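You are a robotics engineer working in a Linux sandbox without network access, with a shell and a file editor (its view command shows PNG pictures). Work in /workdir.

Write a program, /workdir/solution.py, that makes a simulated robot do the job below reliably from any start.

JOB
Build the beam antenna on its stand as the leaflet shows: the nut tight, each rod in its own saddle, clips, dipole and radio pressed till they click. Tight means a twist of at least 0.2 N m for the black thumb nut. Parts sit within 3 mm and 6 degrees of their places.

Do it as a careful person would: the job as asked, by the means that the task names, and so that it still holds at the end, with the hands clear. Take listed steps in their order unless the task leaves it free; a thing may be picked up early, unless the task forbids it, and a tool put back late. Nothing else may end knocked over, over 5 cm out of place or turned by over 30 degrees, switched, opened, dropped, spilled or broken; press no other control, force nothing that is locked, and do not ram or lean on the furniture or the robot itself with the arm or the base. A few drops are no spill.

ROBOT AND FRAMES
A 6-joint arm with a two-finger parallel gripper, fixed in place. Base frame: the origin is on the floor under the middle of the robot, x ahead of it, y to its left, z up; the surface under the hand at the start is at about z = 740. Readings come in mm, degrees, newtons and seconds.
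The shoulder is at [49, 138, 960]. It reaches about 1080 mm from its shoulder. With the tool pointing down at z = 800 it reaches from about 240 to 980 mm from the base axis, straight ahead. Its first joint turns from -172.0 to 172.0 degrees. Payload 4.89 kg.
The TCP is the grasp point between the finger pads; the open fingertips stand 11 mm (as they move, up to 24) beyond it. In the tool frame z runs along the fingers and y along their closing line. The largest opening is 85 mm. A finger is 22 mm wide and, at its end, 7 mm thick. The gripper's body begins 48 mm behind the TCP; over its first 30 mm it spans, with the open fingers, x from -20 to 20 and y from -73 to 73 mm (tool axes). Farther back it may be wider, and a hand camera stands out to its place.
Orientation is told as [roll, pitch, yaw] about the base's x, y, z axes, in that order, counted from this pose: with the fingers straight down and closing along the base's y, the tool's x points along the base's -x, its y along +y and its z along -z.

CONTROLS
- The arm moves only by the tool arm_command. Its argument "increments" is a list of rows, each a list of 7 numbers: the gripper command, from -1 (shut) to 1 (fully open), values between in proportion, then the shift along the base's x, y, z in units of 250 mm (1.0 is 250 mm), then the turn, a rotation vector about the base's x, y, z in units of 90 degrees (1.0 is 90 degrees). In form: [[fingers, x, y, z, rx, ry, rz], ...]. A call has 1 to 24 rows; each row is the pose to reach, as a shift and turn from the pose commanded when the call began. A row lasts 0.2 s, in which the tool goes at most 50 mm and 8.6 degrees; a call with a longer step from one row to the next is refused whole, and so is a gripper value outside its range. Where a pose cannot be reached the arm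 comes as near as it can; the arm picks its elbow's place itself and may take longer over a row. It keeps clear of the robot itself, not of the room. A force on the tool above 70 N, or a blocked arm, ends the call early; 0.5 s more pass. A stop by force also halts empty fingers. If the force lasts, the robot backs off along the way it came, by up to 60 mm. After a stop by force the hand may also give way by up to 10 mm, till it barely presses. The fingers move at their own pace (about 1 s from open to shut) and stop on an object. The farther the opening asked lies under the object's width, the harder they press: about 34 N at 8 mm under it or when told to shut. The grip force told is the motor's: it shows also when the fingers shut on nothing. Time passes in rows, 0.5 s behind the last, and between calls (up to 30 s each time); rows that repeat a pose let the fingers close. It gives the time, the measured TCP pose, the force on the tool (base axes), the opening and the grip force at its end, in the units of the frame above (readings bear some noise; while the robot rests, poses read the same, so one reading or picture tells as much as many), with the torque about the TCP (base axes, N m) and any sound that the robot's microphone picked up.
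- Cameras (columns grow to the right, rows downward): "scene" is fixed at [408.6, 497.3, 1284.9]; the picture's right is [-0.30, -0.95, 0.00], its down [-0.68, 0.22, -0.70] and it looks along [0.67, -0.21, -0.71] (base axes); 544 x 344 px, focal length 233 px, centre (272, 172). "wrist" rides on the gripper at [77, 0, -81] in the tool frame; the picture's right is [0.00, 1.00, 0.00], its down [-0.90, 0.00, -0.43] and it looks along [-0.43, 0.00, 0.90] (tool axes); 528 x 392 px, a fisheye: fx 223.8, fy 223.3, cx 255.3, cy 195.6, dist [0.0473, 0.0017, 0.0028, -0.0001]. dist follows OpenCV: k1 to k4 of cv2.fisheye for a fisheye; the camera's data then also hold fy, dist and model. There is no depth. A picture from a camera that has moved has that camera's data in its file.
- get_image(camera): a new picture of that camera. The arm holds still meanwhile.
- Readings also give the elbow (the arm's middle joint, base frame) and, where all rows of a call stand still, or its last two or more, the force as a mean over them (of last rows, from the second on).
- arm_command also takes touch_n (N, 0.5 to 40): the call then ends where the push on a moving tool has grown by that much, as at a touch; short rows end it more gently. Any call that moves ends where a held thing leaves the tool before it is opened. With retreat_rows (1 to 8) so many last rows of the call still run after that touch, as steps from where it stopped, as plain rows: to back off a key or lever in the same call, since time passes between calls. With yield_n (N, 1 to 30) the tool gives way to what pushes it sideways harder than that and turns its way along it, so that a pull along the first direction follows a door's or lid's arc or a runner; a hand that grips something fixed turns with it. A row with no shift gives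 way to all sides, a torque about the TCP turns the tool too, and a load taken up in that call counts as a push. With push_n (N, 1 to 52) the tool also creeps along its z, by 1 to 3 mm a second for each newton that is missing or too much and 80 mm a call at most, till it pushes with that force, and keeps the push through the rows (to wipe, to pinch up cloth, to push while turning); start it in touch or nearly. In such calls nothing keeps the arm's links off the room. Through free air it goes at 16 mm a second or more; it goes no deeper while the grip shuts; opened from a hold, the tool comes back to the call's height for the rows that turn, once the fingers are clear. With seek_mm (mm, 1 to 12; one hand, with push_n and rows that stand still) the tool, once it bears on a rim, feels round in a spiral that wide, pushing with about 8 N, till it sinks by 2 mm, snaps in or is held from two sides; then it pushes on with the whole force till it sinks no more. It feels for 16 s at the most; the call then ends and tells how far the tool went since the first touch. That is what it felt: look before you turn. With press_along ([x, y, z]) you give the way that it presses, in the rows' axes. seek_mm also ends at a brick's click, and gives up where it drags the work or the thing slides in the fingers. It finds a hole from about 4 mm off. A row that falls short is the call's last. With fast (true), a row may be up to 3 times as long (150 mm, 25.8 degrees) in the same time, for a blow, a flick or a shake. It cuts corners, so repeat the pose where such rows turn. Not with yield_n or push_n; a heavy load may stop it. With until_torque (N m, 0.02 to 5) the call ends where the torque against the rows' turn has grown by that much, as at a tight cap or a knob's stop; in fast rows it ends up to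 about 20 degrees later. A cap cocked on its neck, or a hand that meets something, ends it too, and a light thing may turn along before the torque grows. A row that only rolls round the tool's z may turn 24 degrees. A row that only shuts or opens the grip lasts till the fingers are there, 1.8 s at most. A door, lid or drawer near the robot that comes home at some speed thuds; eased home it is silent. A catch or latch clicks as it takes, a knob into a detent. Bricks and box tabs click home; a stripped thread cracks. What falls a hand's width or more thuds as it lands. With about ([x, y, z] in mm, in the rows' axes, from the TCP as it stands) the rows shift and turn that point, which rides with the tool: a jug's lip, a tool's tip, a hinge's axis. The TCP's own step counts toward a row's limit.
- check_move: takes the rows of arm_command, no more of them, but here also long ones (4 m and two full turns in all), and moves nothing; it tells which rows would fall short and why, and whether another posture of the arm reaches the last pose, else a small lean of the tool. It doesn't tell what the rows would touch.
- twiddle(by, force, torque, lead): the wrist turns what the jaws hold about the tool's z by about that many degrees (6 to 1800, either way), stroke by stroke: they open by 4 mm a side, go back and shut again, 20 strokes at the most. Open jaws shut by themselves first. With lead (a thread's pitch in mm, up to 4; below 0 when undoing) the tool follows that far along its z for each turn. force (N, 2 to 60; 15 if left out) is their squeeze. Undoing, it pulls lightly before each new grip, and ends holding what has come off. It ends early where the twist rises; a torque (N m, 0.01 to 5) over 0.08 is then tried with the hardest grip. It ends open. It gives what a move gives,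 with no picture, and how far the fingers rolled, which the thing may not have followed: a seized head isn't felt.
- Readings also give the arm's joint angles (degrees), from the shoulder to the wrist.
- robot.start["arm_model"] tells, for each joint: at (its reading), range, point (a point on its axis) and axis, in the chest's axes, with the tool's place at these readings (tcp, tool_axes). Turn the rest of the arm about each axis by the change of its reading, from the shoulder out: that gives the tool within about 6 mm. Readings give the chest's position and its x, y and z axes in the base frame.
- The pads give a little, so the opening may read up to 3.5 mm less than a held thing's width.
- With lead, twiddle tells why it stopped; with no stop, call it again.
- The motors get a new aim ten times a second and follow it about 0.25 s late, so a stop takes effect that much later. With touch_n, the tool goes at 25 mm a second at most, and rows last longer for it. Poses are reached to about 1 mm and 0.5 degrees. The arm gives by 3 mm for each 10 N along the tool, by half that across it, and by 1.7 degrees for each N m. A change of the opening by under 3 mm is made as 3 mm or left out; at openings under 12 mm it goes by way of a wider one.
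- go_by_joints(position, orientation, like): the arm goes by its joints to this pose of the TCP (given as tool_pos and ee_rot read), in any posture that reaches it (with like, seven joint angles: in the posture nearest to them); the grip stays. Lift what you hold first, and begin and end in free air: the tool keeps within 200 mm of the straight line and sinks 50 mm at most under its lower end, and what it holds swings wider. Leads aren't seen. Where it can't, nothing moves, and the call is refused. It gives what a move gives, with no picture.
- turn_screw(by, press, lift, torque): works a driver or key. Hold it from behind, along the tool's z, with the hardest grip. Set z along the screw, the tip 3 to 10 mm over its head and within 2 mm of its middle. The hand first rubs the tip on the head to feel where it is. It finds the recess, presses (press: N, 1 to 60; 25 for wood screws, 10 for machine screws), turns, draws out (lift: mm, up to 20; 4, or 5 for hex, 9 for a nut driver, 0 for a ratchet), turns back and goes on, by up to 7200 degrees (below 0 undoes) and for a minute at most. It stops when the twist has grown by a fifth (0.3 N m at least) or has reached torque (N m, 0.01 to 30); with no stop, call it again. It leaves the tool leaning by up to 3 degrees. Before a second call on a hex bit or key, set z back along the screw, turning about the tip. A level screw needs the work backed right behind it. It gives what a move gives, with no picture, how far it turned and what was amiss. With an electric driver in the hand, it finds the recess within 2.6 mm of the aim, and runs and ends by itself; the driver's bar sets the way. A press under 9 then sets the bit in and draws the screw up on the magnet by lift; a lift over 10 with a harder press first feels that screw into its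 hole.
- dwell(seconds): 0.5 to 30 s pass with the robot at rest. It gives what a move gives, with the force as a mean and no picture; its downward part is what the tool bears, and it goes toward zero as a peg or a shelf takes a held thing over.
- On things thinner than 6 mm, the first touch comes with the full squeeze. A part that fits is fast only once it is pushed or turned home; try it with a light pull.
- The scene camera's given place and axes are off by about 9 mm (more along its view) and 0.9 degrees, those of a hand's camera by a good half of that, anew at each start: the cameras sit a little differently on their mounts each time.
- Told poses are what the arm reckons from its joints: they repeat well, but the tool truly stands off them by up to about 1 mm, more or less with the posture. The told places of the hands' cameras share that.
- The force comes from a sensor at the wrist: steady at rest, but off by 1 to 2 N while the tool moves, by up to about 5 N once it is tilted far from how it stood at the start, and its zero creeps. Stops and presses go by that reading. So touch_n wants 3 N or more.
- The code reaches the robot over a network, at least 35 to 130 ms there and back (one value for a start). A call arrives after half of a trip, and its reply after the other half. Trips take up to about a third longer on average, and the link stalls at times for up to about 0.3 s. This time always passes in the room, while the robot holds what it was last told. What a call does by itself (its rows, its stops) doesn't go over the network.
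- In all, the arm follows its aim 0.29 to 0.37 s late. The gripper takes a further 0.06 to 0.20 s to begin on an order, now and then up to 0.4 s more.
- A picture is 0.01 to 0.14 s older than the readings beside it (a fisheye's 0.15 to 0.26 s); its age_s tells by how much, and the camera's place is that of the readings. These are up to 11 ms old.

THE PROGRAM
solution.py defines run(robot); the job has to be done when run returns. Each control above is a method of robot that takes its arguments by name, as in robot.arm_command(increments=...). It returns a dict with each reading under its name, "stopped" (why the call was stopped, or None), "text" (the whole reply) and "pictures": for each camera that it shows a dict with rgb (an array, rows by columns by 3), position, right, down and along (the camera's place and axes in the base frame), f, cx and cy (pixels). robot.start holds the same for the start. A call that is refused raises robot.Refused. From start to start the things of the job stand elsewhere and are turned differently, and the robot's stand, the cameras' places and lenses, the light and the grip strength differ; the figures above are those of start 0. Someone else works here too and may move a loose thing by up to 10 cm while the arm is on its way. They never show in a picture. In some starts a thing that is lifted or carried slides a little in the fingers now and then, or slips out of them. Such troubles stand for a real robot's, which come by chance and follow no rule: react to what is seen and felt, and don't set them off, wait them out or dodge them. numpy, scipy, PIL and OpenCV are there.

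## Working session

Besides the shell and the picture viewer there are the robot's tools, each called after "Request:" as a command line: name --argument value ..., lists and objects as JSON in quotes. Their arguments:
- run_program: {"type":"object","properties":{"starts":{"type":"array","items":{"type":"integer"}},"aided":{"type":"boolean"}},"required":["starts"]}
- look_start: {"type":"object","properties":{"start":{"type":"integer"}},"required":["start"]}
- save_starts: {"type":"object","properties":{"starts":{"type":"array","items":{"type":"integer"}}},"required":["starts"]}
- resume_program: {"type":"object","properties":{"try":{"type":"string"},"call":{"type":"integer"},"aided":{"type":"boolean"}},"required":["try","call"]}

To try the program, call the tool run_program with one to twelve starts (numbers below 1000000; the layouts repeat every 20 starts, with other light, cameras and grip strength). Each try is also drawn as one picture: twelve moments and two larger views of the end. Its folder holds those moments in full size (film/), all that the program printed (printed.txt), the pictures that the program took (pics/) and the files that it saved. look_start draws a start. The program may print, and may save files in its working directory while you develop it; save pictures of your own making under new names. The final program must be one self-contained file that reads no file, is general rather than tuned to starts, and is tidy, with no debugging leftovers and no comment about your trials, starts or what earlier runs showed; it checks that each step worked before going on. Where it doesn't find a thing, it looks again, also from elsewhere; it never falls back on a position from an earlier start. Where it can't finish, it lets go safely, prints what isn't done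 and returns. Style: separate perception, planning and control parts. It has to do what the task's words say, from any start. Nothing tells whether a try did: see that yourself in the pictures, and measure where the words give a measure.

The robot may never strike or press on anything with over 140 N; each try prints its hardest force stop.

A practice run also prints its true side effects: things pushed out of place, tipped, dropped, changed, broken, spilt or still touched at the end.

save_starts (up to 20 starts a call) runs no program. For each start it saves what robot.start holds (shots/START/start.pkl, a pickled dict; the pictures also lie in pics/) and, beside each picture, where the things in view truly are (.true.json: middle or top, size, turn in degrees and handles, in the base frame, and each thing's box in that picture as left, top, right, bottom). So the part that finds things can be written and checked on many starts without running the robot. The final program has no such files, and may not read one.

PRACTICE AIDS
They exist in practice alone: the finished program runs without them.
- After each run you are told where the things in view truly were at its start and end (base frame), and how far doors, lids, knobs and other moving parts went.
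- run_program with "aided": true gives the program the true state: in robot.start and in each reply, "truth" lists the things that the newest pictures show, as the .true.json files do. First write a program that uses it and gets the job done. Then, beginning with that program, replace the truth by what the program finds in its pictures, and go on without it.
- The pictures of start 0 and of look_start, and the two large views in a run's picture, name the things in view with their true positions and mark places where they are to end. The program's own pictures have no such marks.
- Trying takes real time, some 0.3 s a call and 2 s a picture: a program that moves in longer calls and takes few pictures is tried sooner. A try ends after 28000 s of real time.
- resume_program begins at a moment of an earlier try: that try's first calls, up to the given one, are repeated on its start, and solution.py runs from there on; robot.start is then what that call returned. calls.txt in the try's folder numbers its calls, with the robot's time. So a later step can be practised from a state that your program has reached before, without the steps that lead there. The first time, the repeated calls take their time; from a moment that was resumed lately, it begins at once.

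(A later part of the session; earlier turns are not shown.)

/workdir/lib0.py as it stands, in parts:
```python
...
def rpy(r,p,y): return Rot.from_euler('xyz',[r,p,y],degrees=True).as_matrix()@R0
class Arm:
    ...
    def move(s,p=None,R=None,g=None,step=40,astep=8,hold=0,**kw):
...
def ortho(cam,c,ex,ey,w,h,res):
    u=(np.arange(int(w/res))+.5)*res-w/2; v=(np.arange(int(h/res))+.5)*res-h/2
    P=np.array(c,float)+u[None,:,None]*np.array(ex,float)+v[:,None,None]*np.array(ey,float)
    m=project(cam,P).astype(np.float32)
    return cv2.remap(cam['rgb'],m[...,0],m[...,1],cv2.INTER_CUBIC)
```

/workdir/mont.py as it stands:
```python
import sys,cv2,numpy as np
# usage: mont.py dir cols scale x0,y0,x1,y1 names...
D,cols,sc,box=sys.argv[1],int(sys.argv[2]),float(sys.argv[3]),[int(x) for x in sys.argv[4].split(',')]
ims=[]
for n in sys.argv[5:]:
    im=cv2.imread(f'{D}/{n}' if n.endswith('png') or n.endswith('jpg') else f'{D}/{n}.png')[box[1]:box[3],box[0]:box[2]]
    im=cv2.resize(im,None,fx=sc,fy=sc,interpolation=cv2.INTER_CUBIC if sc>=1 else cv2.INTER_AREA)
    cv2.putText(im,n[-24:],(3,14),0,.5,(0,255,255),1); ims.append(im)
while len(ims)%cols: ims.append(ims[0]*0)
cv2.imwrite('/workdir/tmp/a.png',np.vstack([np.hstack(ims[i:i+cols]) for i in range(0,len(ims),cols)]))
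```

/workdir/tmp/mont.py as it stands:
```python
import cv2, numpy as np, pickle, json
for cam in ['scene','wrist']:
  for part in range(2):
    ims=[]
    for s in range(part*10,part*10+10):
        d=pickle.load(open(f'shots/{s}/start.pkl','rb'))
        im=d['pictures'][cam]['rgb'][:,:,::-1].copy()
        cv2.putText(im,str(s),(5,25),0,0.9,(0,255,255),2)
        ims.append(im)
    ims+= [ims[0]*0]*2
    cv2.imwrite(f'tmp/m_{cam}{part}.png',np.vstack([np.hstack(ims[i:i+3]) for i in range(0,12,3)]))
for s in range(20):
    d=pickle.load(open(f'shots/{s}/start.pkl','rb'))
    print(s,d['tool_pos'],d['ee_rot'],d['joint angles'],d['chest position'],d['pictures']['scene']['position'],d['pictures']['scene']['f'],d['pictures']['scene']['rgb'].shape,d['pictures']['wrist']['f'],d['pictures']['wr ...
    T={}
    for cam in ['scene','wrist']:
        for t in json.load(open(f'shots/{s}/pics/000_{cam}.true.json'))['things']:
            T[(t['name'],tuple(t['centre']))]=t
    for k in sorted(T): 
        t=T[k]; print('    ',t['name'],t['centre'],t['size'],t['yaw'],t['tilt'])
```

Request:
run_program --starts '[0]' --aided true

```text
start 0: the program ran to its end; ended at 277 s after 182 calls; force stops 1, the hardest at 70 N; side effects: none; picture: runs/004_start0/film.png
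truly, at the start (base frame, mm): antenna boom middle [811.0, 306.0, 755.0], turned -81.0 degrees; red antenna rod middle [634.0, 73.0, 759.0], turned -52.0 degrees; yellow antenna rod middle [568.0, 158.0, 759.0], turned -52.0 degrees; green antenna rod middle [656.0, 44.0, 759.0], turned -52.0 degrees; blue antenna rod middle [590.0, 130.0, 759.0], turned -52.0 degrees; purple antenna rod middle [612.0, 101.0, 759.0], turned -52.0 degrees; black thumb nut middle [591.0, 401.0, 747.0], turned -23.0 degrees; orange rod clip middle [636.0, 565.0, 747.0], turned -112.0 degrees; orange rod clip middle [568.0, 477.0, 747.0], turned -70.0 degrees; orange rod clip middle [549.0, 534.0, 747.0], turned -68.0 degrees; orange rod clip middle [511.0, 463.0, 747.0], turned -73.0 degrees; orange rod clip middle [513.0, 277.0, 747.0], turned -92.0 degrees; white dipole block middle [676.0, 293.0, 750.0], turned 73.0 degrees; teal link radio middle [923.0, 115.0, 773.0], turned -123.0 degrees; rod rest middle [612.0, 101.0, 750.0], turned -52.0 degrees
truly, at the end (base frame, mm): antenna boom middle [806.0, 323.0, 755.0], turned -82.0 degrees; red antenna rod middle [634.0, 72.0, 759.0], turned -52.0 degrees; yellow antenna rod middle [568.0, 158.0, 759.0], turned -52.0 degrees; green antenna rod middle [656.0, 44.0, 759.0], turned -52.0 degrees; blue antenna rod middle [593.0, 131.0, 759.0], turned -52.0 degrees; purple antenna rod middle [612.0, 101.0, 759.0], turned -52.0 degrees; black thumb nut middle [591.0, 400.0, 747.0], turned -23.0 degrees; orange rod clip middle [636.0, 565.0, 747.0], turned -112.0 degrees; orange rod clip middle [568.0, 477.0, 747.0], turned -70.0 degrees; orange rod clip middle [549.0, 534.0, 747.0], turned -68.0 degrees; orange rod clip middle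 [511.0, 463.0, 747.0], turned -73.0 degrees; orange rod clip middle [513.0, 278.0, 747.0], turned -92.0 degrees; white dipole block middle [676.0, 292.0, 750.0], turned 73.0 degrees; teal link radio middle [923.0, 114.0, 773.0], turned -122.0 degrees; plug stand middle [923.0, 115.0, 748.0], turned -123.0 degrees; leaflet middle [1007.0, 379.0, 873.0], turned -85.0 degrees
e tool got
touch 0.2 50.7 [560.1, 340.1, 760.4] [0.9, 0.7, 0.9] stopped in row 7: the force on the tool changed by as much as was asked; the commanded pose now lies on the row's line, as far along as the tool got
touch 1 85.3 [559.6, 340.3, 750.8] [0.0, 1.1, 1.9] stopped in row 13: the force on the tool changed by as much as was asked; the commanded pose now lies on the row's line, as far along as the tool got
clip time: 154.5
tool_pos: [512.9, 276.5, 767.3]
ee_rot: [0.1, -0.2, 88.0]
contact_force: [0.5, 0.0, 1.1]
mean force: [0.49, 0.11, 1.04]
torque: [0.01, 0.07, 0.0]
width: 16.1
gripper_force: 33.3
joint angles: [16.7, 27.7, 0.0, 118.9, 146.6, 89.8, -71.3]
elbow: [247.1, 62.9, 1335.9]
joints allow a turn about the tool's z of: [240.0, -100.0]
chest position: [-0.0, -0.0, 960.1]
chest axes: [[1.0, 0.0, 0.0], [0.0, 1.0, 0.0], [0.0, 0.0, 1.0]]
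stops so far: 1, the hardest at 70 N
[482.5, 442.6, 1206.4] [124.9, -0.1, 14.8]
nut time: 188.5
tool_pos: [591.1, 400.6, 767.0]
ee_rot: [0.0, -0.3, 0.1]
contact_force: [0.3, 1.3, 0.4]
mean force: [0.18, 1.06, 0.36]
torque: [-0.16, 0.04, 0.01]
width: 26.0
gripper_force: 33.9
joint angles: [25.5, 40.0, 0.0, 95.0, 135.2, 90.1, 25.4]
elbow: [304.1, 124.0, 1286.1]
joints allow a turn about the tool's z of: [150.0, -200.0]
chest position: [-0.0, -0.0, 960.1]
chest axes: [[1.0, 0.0, 0.0], [0.0, 1.0, 0.0], [0.0, 0.0, 1.0]]
stops so far: 1, the hardest at 70 N
[482.6, 442.8, 1206.3] [125.0, -0.2, 14.6]
dip time: 220.8
tool_pos: [676.2, 292.5, 770.1]
ee_rot: [0.1, -0.2, -16.9]
contact_force: [0.6, 0.5, 0.7]
mean force: [0.42, 0.51, 0.57]
torque: [-0.06, 0.07, 0.01]
width: 34.1
gripper_force: 33.6
joint angles: [14.1, 41.4, 0.0, 91.6, 133.2, 90.0, 31.0]
elbow: [331.1, 75.1, 1279.0]
joints allow a turn about the tool's z of: [140.0, -200.0]
chest position: [-0.0, -0.0, 960.1]
chest axes: [[1.0, 0.0, 0.0], [0.0, 1.0, 0.0], [0.0, 0.0, 1.0]]
stops so far: 1, the hardest at 70 N
[482.7, 443.0, 1206.9] [124.9, 0.2, 14.9]
radio time: 252.0
tool_pos: [923.0, 114.4, 799.9]
ee_rot: [-0.2, -0.1, 0.3]
contact_force: [0.6, 1.3, 0.9]
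mean force: [0.35, 1.17, 0.75]
torque: [-0.15, 0.09, 0.01]
width: 20.0
gripper_force: 34.0
joint angles: [-1.3, 64.0, 0.0, 41.4, 105.5, 90.2, -1.5]
elbow: [441.9, -1.0, 1146.1]
joints allow a turn about the tool's z of: [170.0, -170.0]
chest position: [-0.0, -0.0, 960.1]
chest axes: [[1.0, 0.0, 0.0], [0.0, 1.0, 0.0], [0.0, 0.0, 1.0]]
stops so far: 1, the hardest at 70 N
[482.7, 443.0, 1207.1] [125.0, 0.1, 14.8]
```

```bash
cd /workdir; head -24 runs/004_start0/printed.txt | cut -c1-200; python3 mont.py runs/004_start0 3 2 130,60,390,300 s_a s_b s_c s_d s_e s_g b_s1 b_s2 b_s3 b_1 b_3 r_a
```

```text
s_a [697. 381. 831.] None
s_b [680. 398. 831.] None
s_c [680. 364. 831.] None
s_d [712. 381. 825.] None
s_e [680. 413. 825.] None
s_f [680. 349. 825.] None
s_g [649. 387. 825.] None
s_h [714. 381. 965.] None
b_0 [823. 460. 764.] stopped in row 5: the force on the tool passed its limit at 70 N (the readings are from after the stop); the commanded pose is now the measured one
b_1 [832. 400. 764.] None
b_2 [840. 351. 764.] None
b_3 [851. 282. 764.] None
b_4 [860. 223. 764.] None
b_5 [870. 163. 764.] None
b_s1 [799. 384. 783.] None
b_s2 [845. 180. 777.] None
b_s3 [832. 173. 783.] None
r_a [612. 101. 793.] None
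r_b [640. 123. 766.] None
touch -1 0.0 [537.4, 347.5, 765.1] [0.1, 0.2, 1.0] stopped in row 4: the force on the tool changed by as much as was asked; the commanded pose now lies on the row's line, as far along as the tool got
touch -0.6 16.9 [560.0, 340.3, 764.0] [0.0, 0.9, 1.0] stopped in row 5: the force on the tool changed by as much as was asked; the commanded pose now lies on the row's line, as far along as the tool g
touch -0.3 29.9 [560.4, 340.3, 763.3] [0.6, 0.2, 0.8] stopped in row 6: the force on the tool changed by as much as was asked; the commanded pose now lies on the row's line, as far along as the tool g
touch 0.2 50.7 [560.1, 340.1, 760.4] [0.9, 0.7, 0.9] stopped in row 7: the force on the tool changed by as much as was asked; the commanded pose now lies on the row's line, as far along as the tool go
touch 1 85.3 [559.6, 340.3, 750.8] [0.0, 1.1, 1.9] stopped in row 13: the force on the tool changed by as much as was asked; the commanded pose now lies on the row's line, as far along as the tool got
```

View /workdir/tmp/a.png

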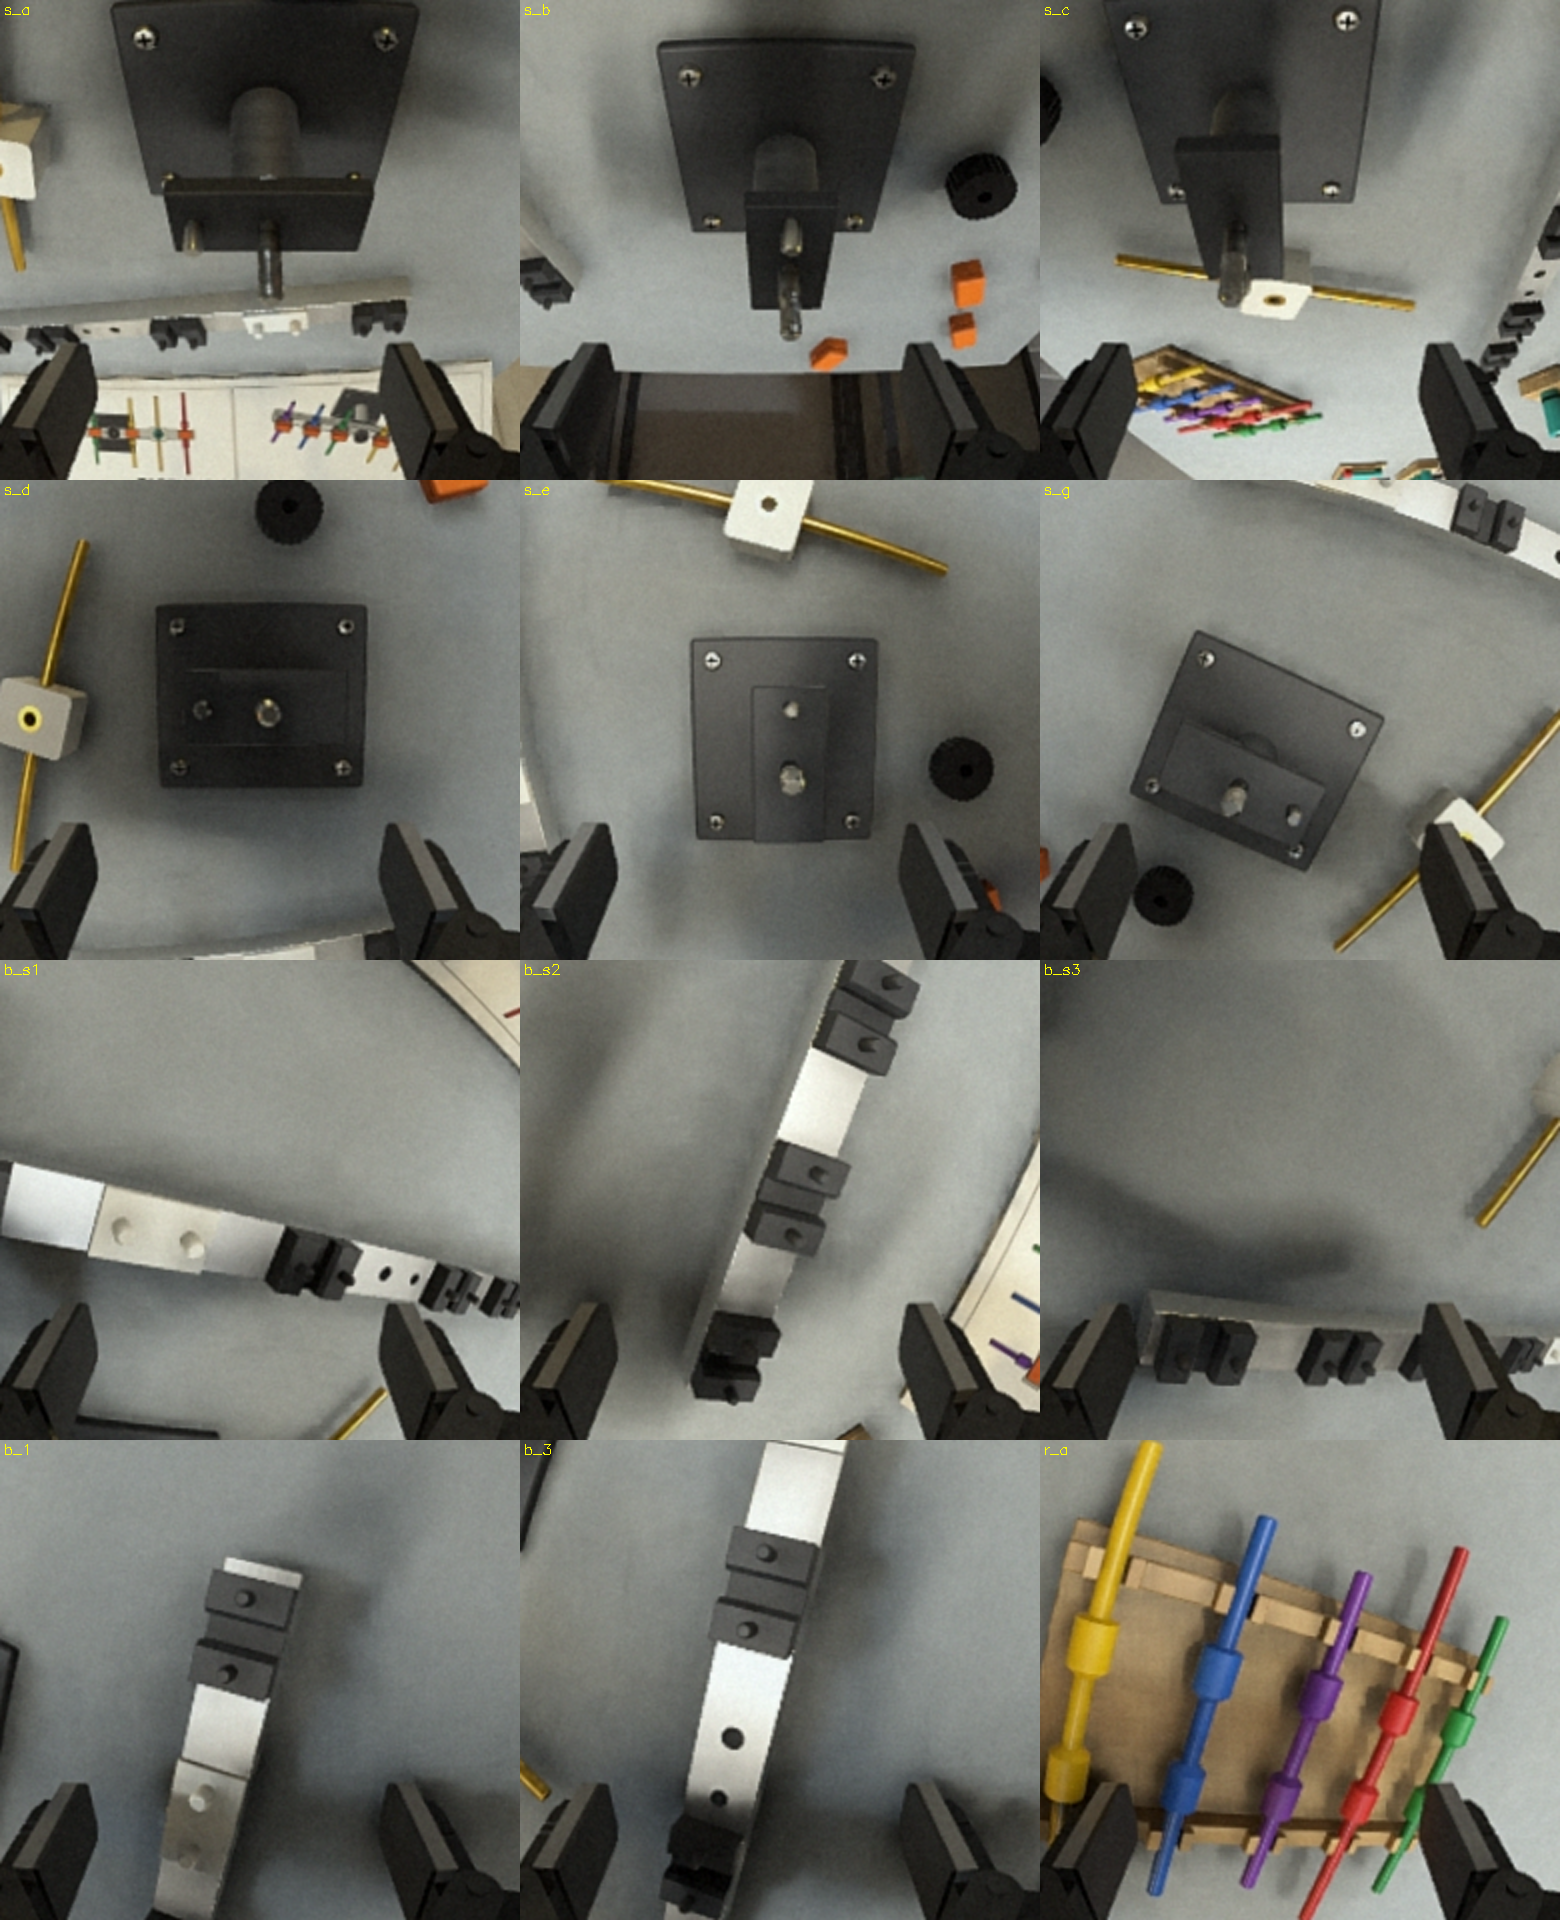

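```bash
cd /workdir; sed -n 20,50p runs/004_start0/calls.txt; python3 - <<'E'
import pickle,numpy as np
D='runs/004_start0/'
for n in 's_e s_f s_g s_h b_0 b_1 b_2 b_s1 b_s2 r_a r_b'.split():
    r=pickle.load(open(D+n+'.pkl','rb')); c=r['pictures']['wrist']; print(n,c['position'],c['right'],c['along'],c['age_s'])
print(r['text'],r['taken'])
E
python3 mont.py runs/004_start0 4 3 190,90,350,250 clip_sc nut_sc dip_sc radio_sc; cp tmp/a.png tmp/b.png;  python3 mont.py runs/004_start0 4 2.4 150,160,350,360 clip_pre nut_pre dip_pre radio_pre clip_held nut_held dip_held radio_held; python3 -c "
import cv2,numpy as np
cv2.imwrite('tmp/a.png',np.vstack([cv2.imread('tmp/b.png'),cv2.imread('tmp/a.png')]))"
```

```text
20 29.0 s get_image
21 30.1 s arm_command
22 35.3 s arm_command
23 36.7 s arm_command
24 36.8 s get_image
25 37.8 s arm_command
26 40.3 s arm_command
27 41.6 s arm_command
28 41.7 s get_image
29 42.8 s arm_command
30 43.6 s arm_command
31 44.7 s arm_command
32 44.8 s get_image
33 45.7 s arm_command
34 47.1 s arm_command
35 49.5 s arm_command
36 49.6 s get_image
37 51.2 s arm_command
38 54.1 s arm_command
39 55.8 s arm_command
40 55.9 s get_image
41 57.5 s arm_command
42 58.5 s arm_command
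43 60.2 s arm_command
44 60.4 s get_image
45 61.9 s arm_command
46 62.9 s arm_command
47 64.6 s arm_command
48 64.7 s get_image
49 66.2 s arm_command
50 67.2 s arm_command
s_e [680.1 359.4 924.4] [-1.e+00 -9.e-04 -9.e-04] [ 7.000e-04  1.816e-01 -9.834e-01] 0.183
s_f [680.8 402.6 924. ] [ 1.0e+00  3.0e-04 -5.1e-03] [-0.0049 -0.1816 -0.9834] 0.207
s_g [708.4 394.5 924.2] [ 0.4294 -0.9031 -0.001 ] [-0.164  -0.0769 -0.9835] 0.193
s_h [708.9 394.7 999.9] [ 0.4291 -0.9032 -0.0013] [-0.1643 -0.0766 -0.9834] 0.183
b_0 [851.3 484.4 838.7] [ 0.5447 -0.8312 -0.1118] [-0.4425 -0.1714 -0.8803] 0.208
b_1 [800.1 484.9 856.5] [ 0.9027  0.3745 -0.2118] [-0.0979 -0.3007 -0.9487] 0.193
b_2 [808.  436.1 857.1] [ 0.9027  0.3745 -0.2116] [-0.0976 -0.3008 -0.9487] 0.198
b_s1 [824.5 459.9 857.6] [ 0.4654 -0.7855  0.4079] [-0.1777 -0.5344 -0.8263] 0.208
b_s2 [761.6 237.6 856.1] [0.8192 0.4662 0.3339] [ 0.4611 -0.1894 -0.8669] 0.209
r_a [600.2 190.7 867.5] [ 0.7834 -0.467   0.41  ] [ 0.1037 -0.5523 -0.8271] 0.206
r_b [584.5 178.3 862.4] [ 0.5185  0.8242 -0.2277] [ 0.0461 -0.2929 -0.9551] 0.207
taken 
```

View /workdir/tmp/a.png

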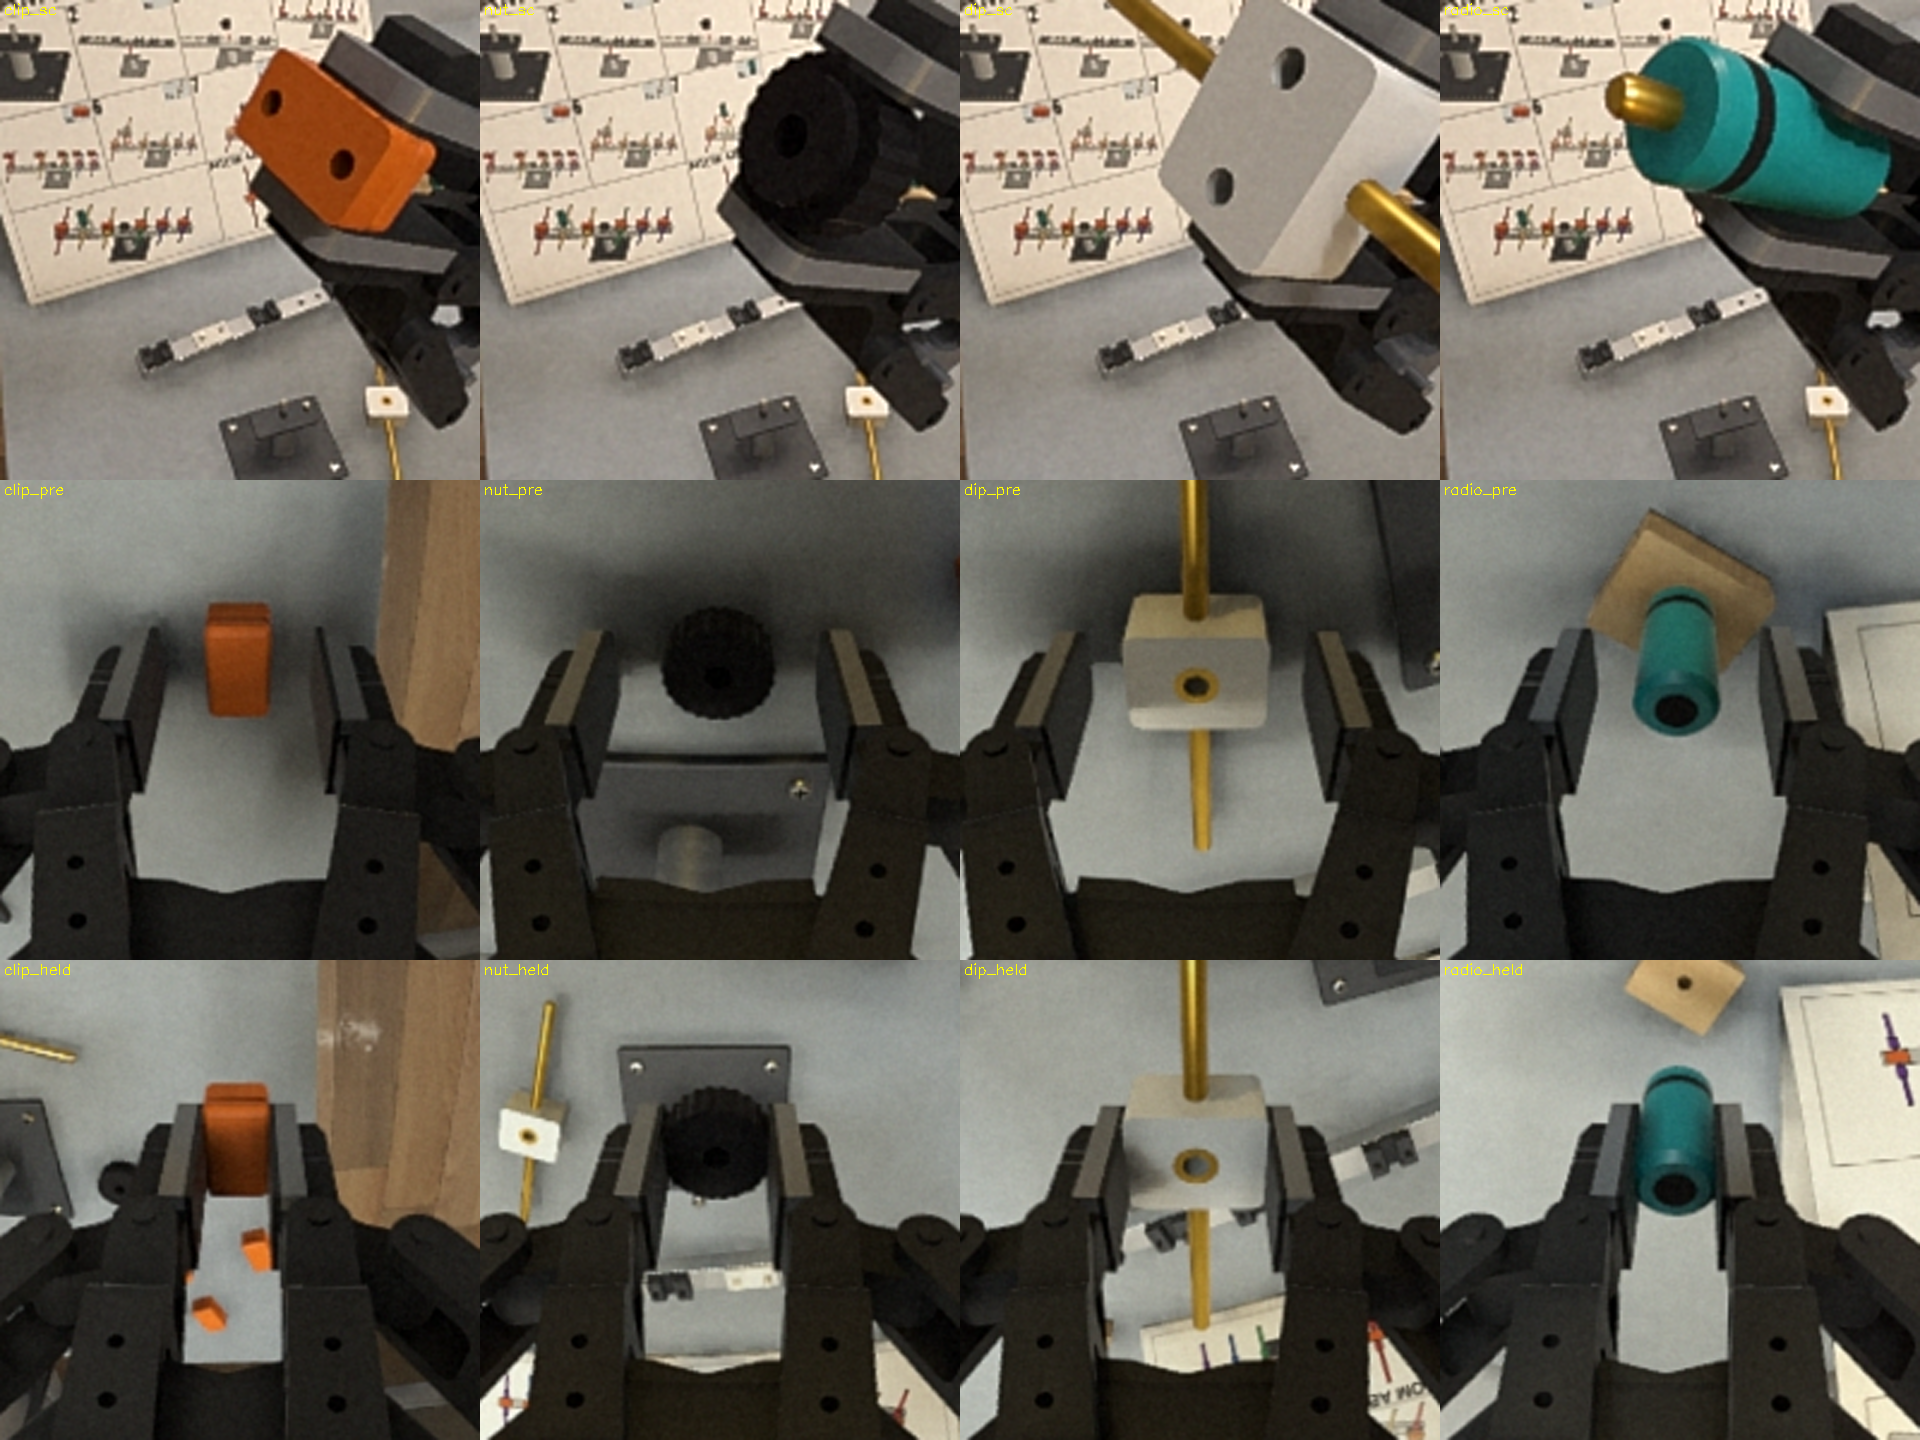

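```bash
cd /workdir
cat > tmp/e3.py <<'E'
def run(robot):
    a=Arm(robot)
    a.move([a.p[0],a.p[1],1060],hold=1)
    def snap(n):
        r=a.r.get_image(camera='wrist'); pickle.dump((a.last,r),open(n+'.pkl','wb'))
    for i,p in enumerate(([720,100,1060],[720,400,1060])):
        a.move(p,rpy(0,0,0),hold=2); snap(f'sv{i}')
E
cat lib0.py tmp/e3.py > solution.py; python3 - <<'E'
import pickle,numpy as np,cv2
from lib0 import *
D='runs/004_start0/'
ims=[cv2.resize(cv2.imread(D+'nut_sc.png')[:,200:],None,fx=1.5,fy=1.5)]
for s,b in ((4,(200,0,544,344)),(0,(200,0,544,344))):
    d=pickle.load(open(f'shots/{s}/start.pkl','rb')); c=d['pictures']['scene']
    p=np.array(d['tool_pos'])
    if s==4: im=ortho(c,p+[0,0,80],[-1,0,0],[0,0,-1],258,258,.5)
    else: im=ortho(c,p+[0,0,80],[0,-1,0],[0,0,-1],258,258,.5)
    im=(255*(im/255)**.5).astype(np.uint8)[:,:,::-1].copy()
    for k in range(-6,7):
        cv2.line(im,(258+40*k,0),(258+40*k,515),(0,255,0),1);cv2.line(im,(0,258+40*k),(515,258+40*k),(0,255,0),1)
    ims.append(im)
cv2.imwrite('tmp/a.png',np.hstack(ims))
E
```

```text
(no output)
```

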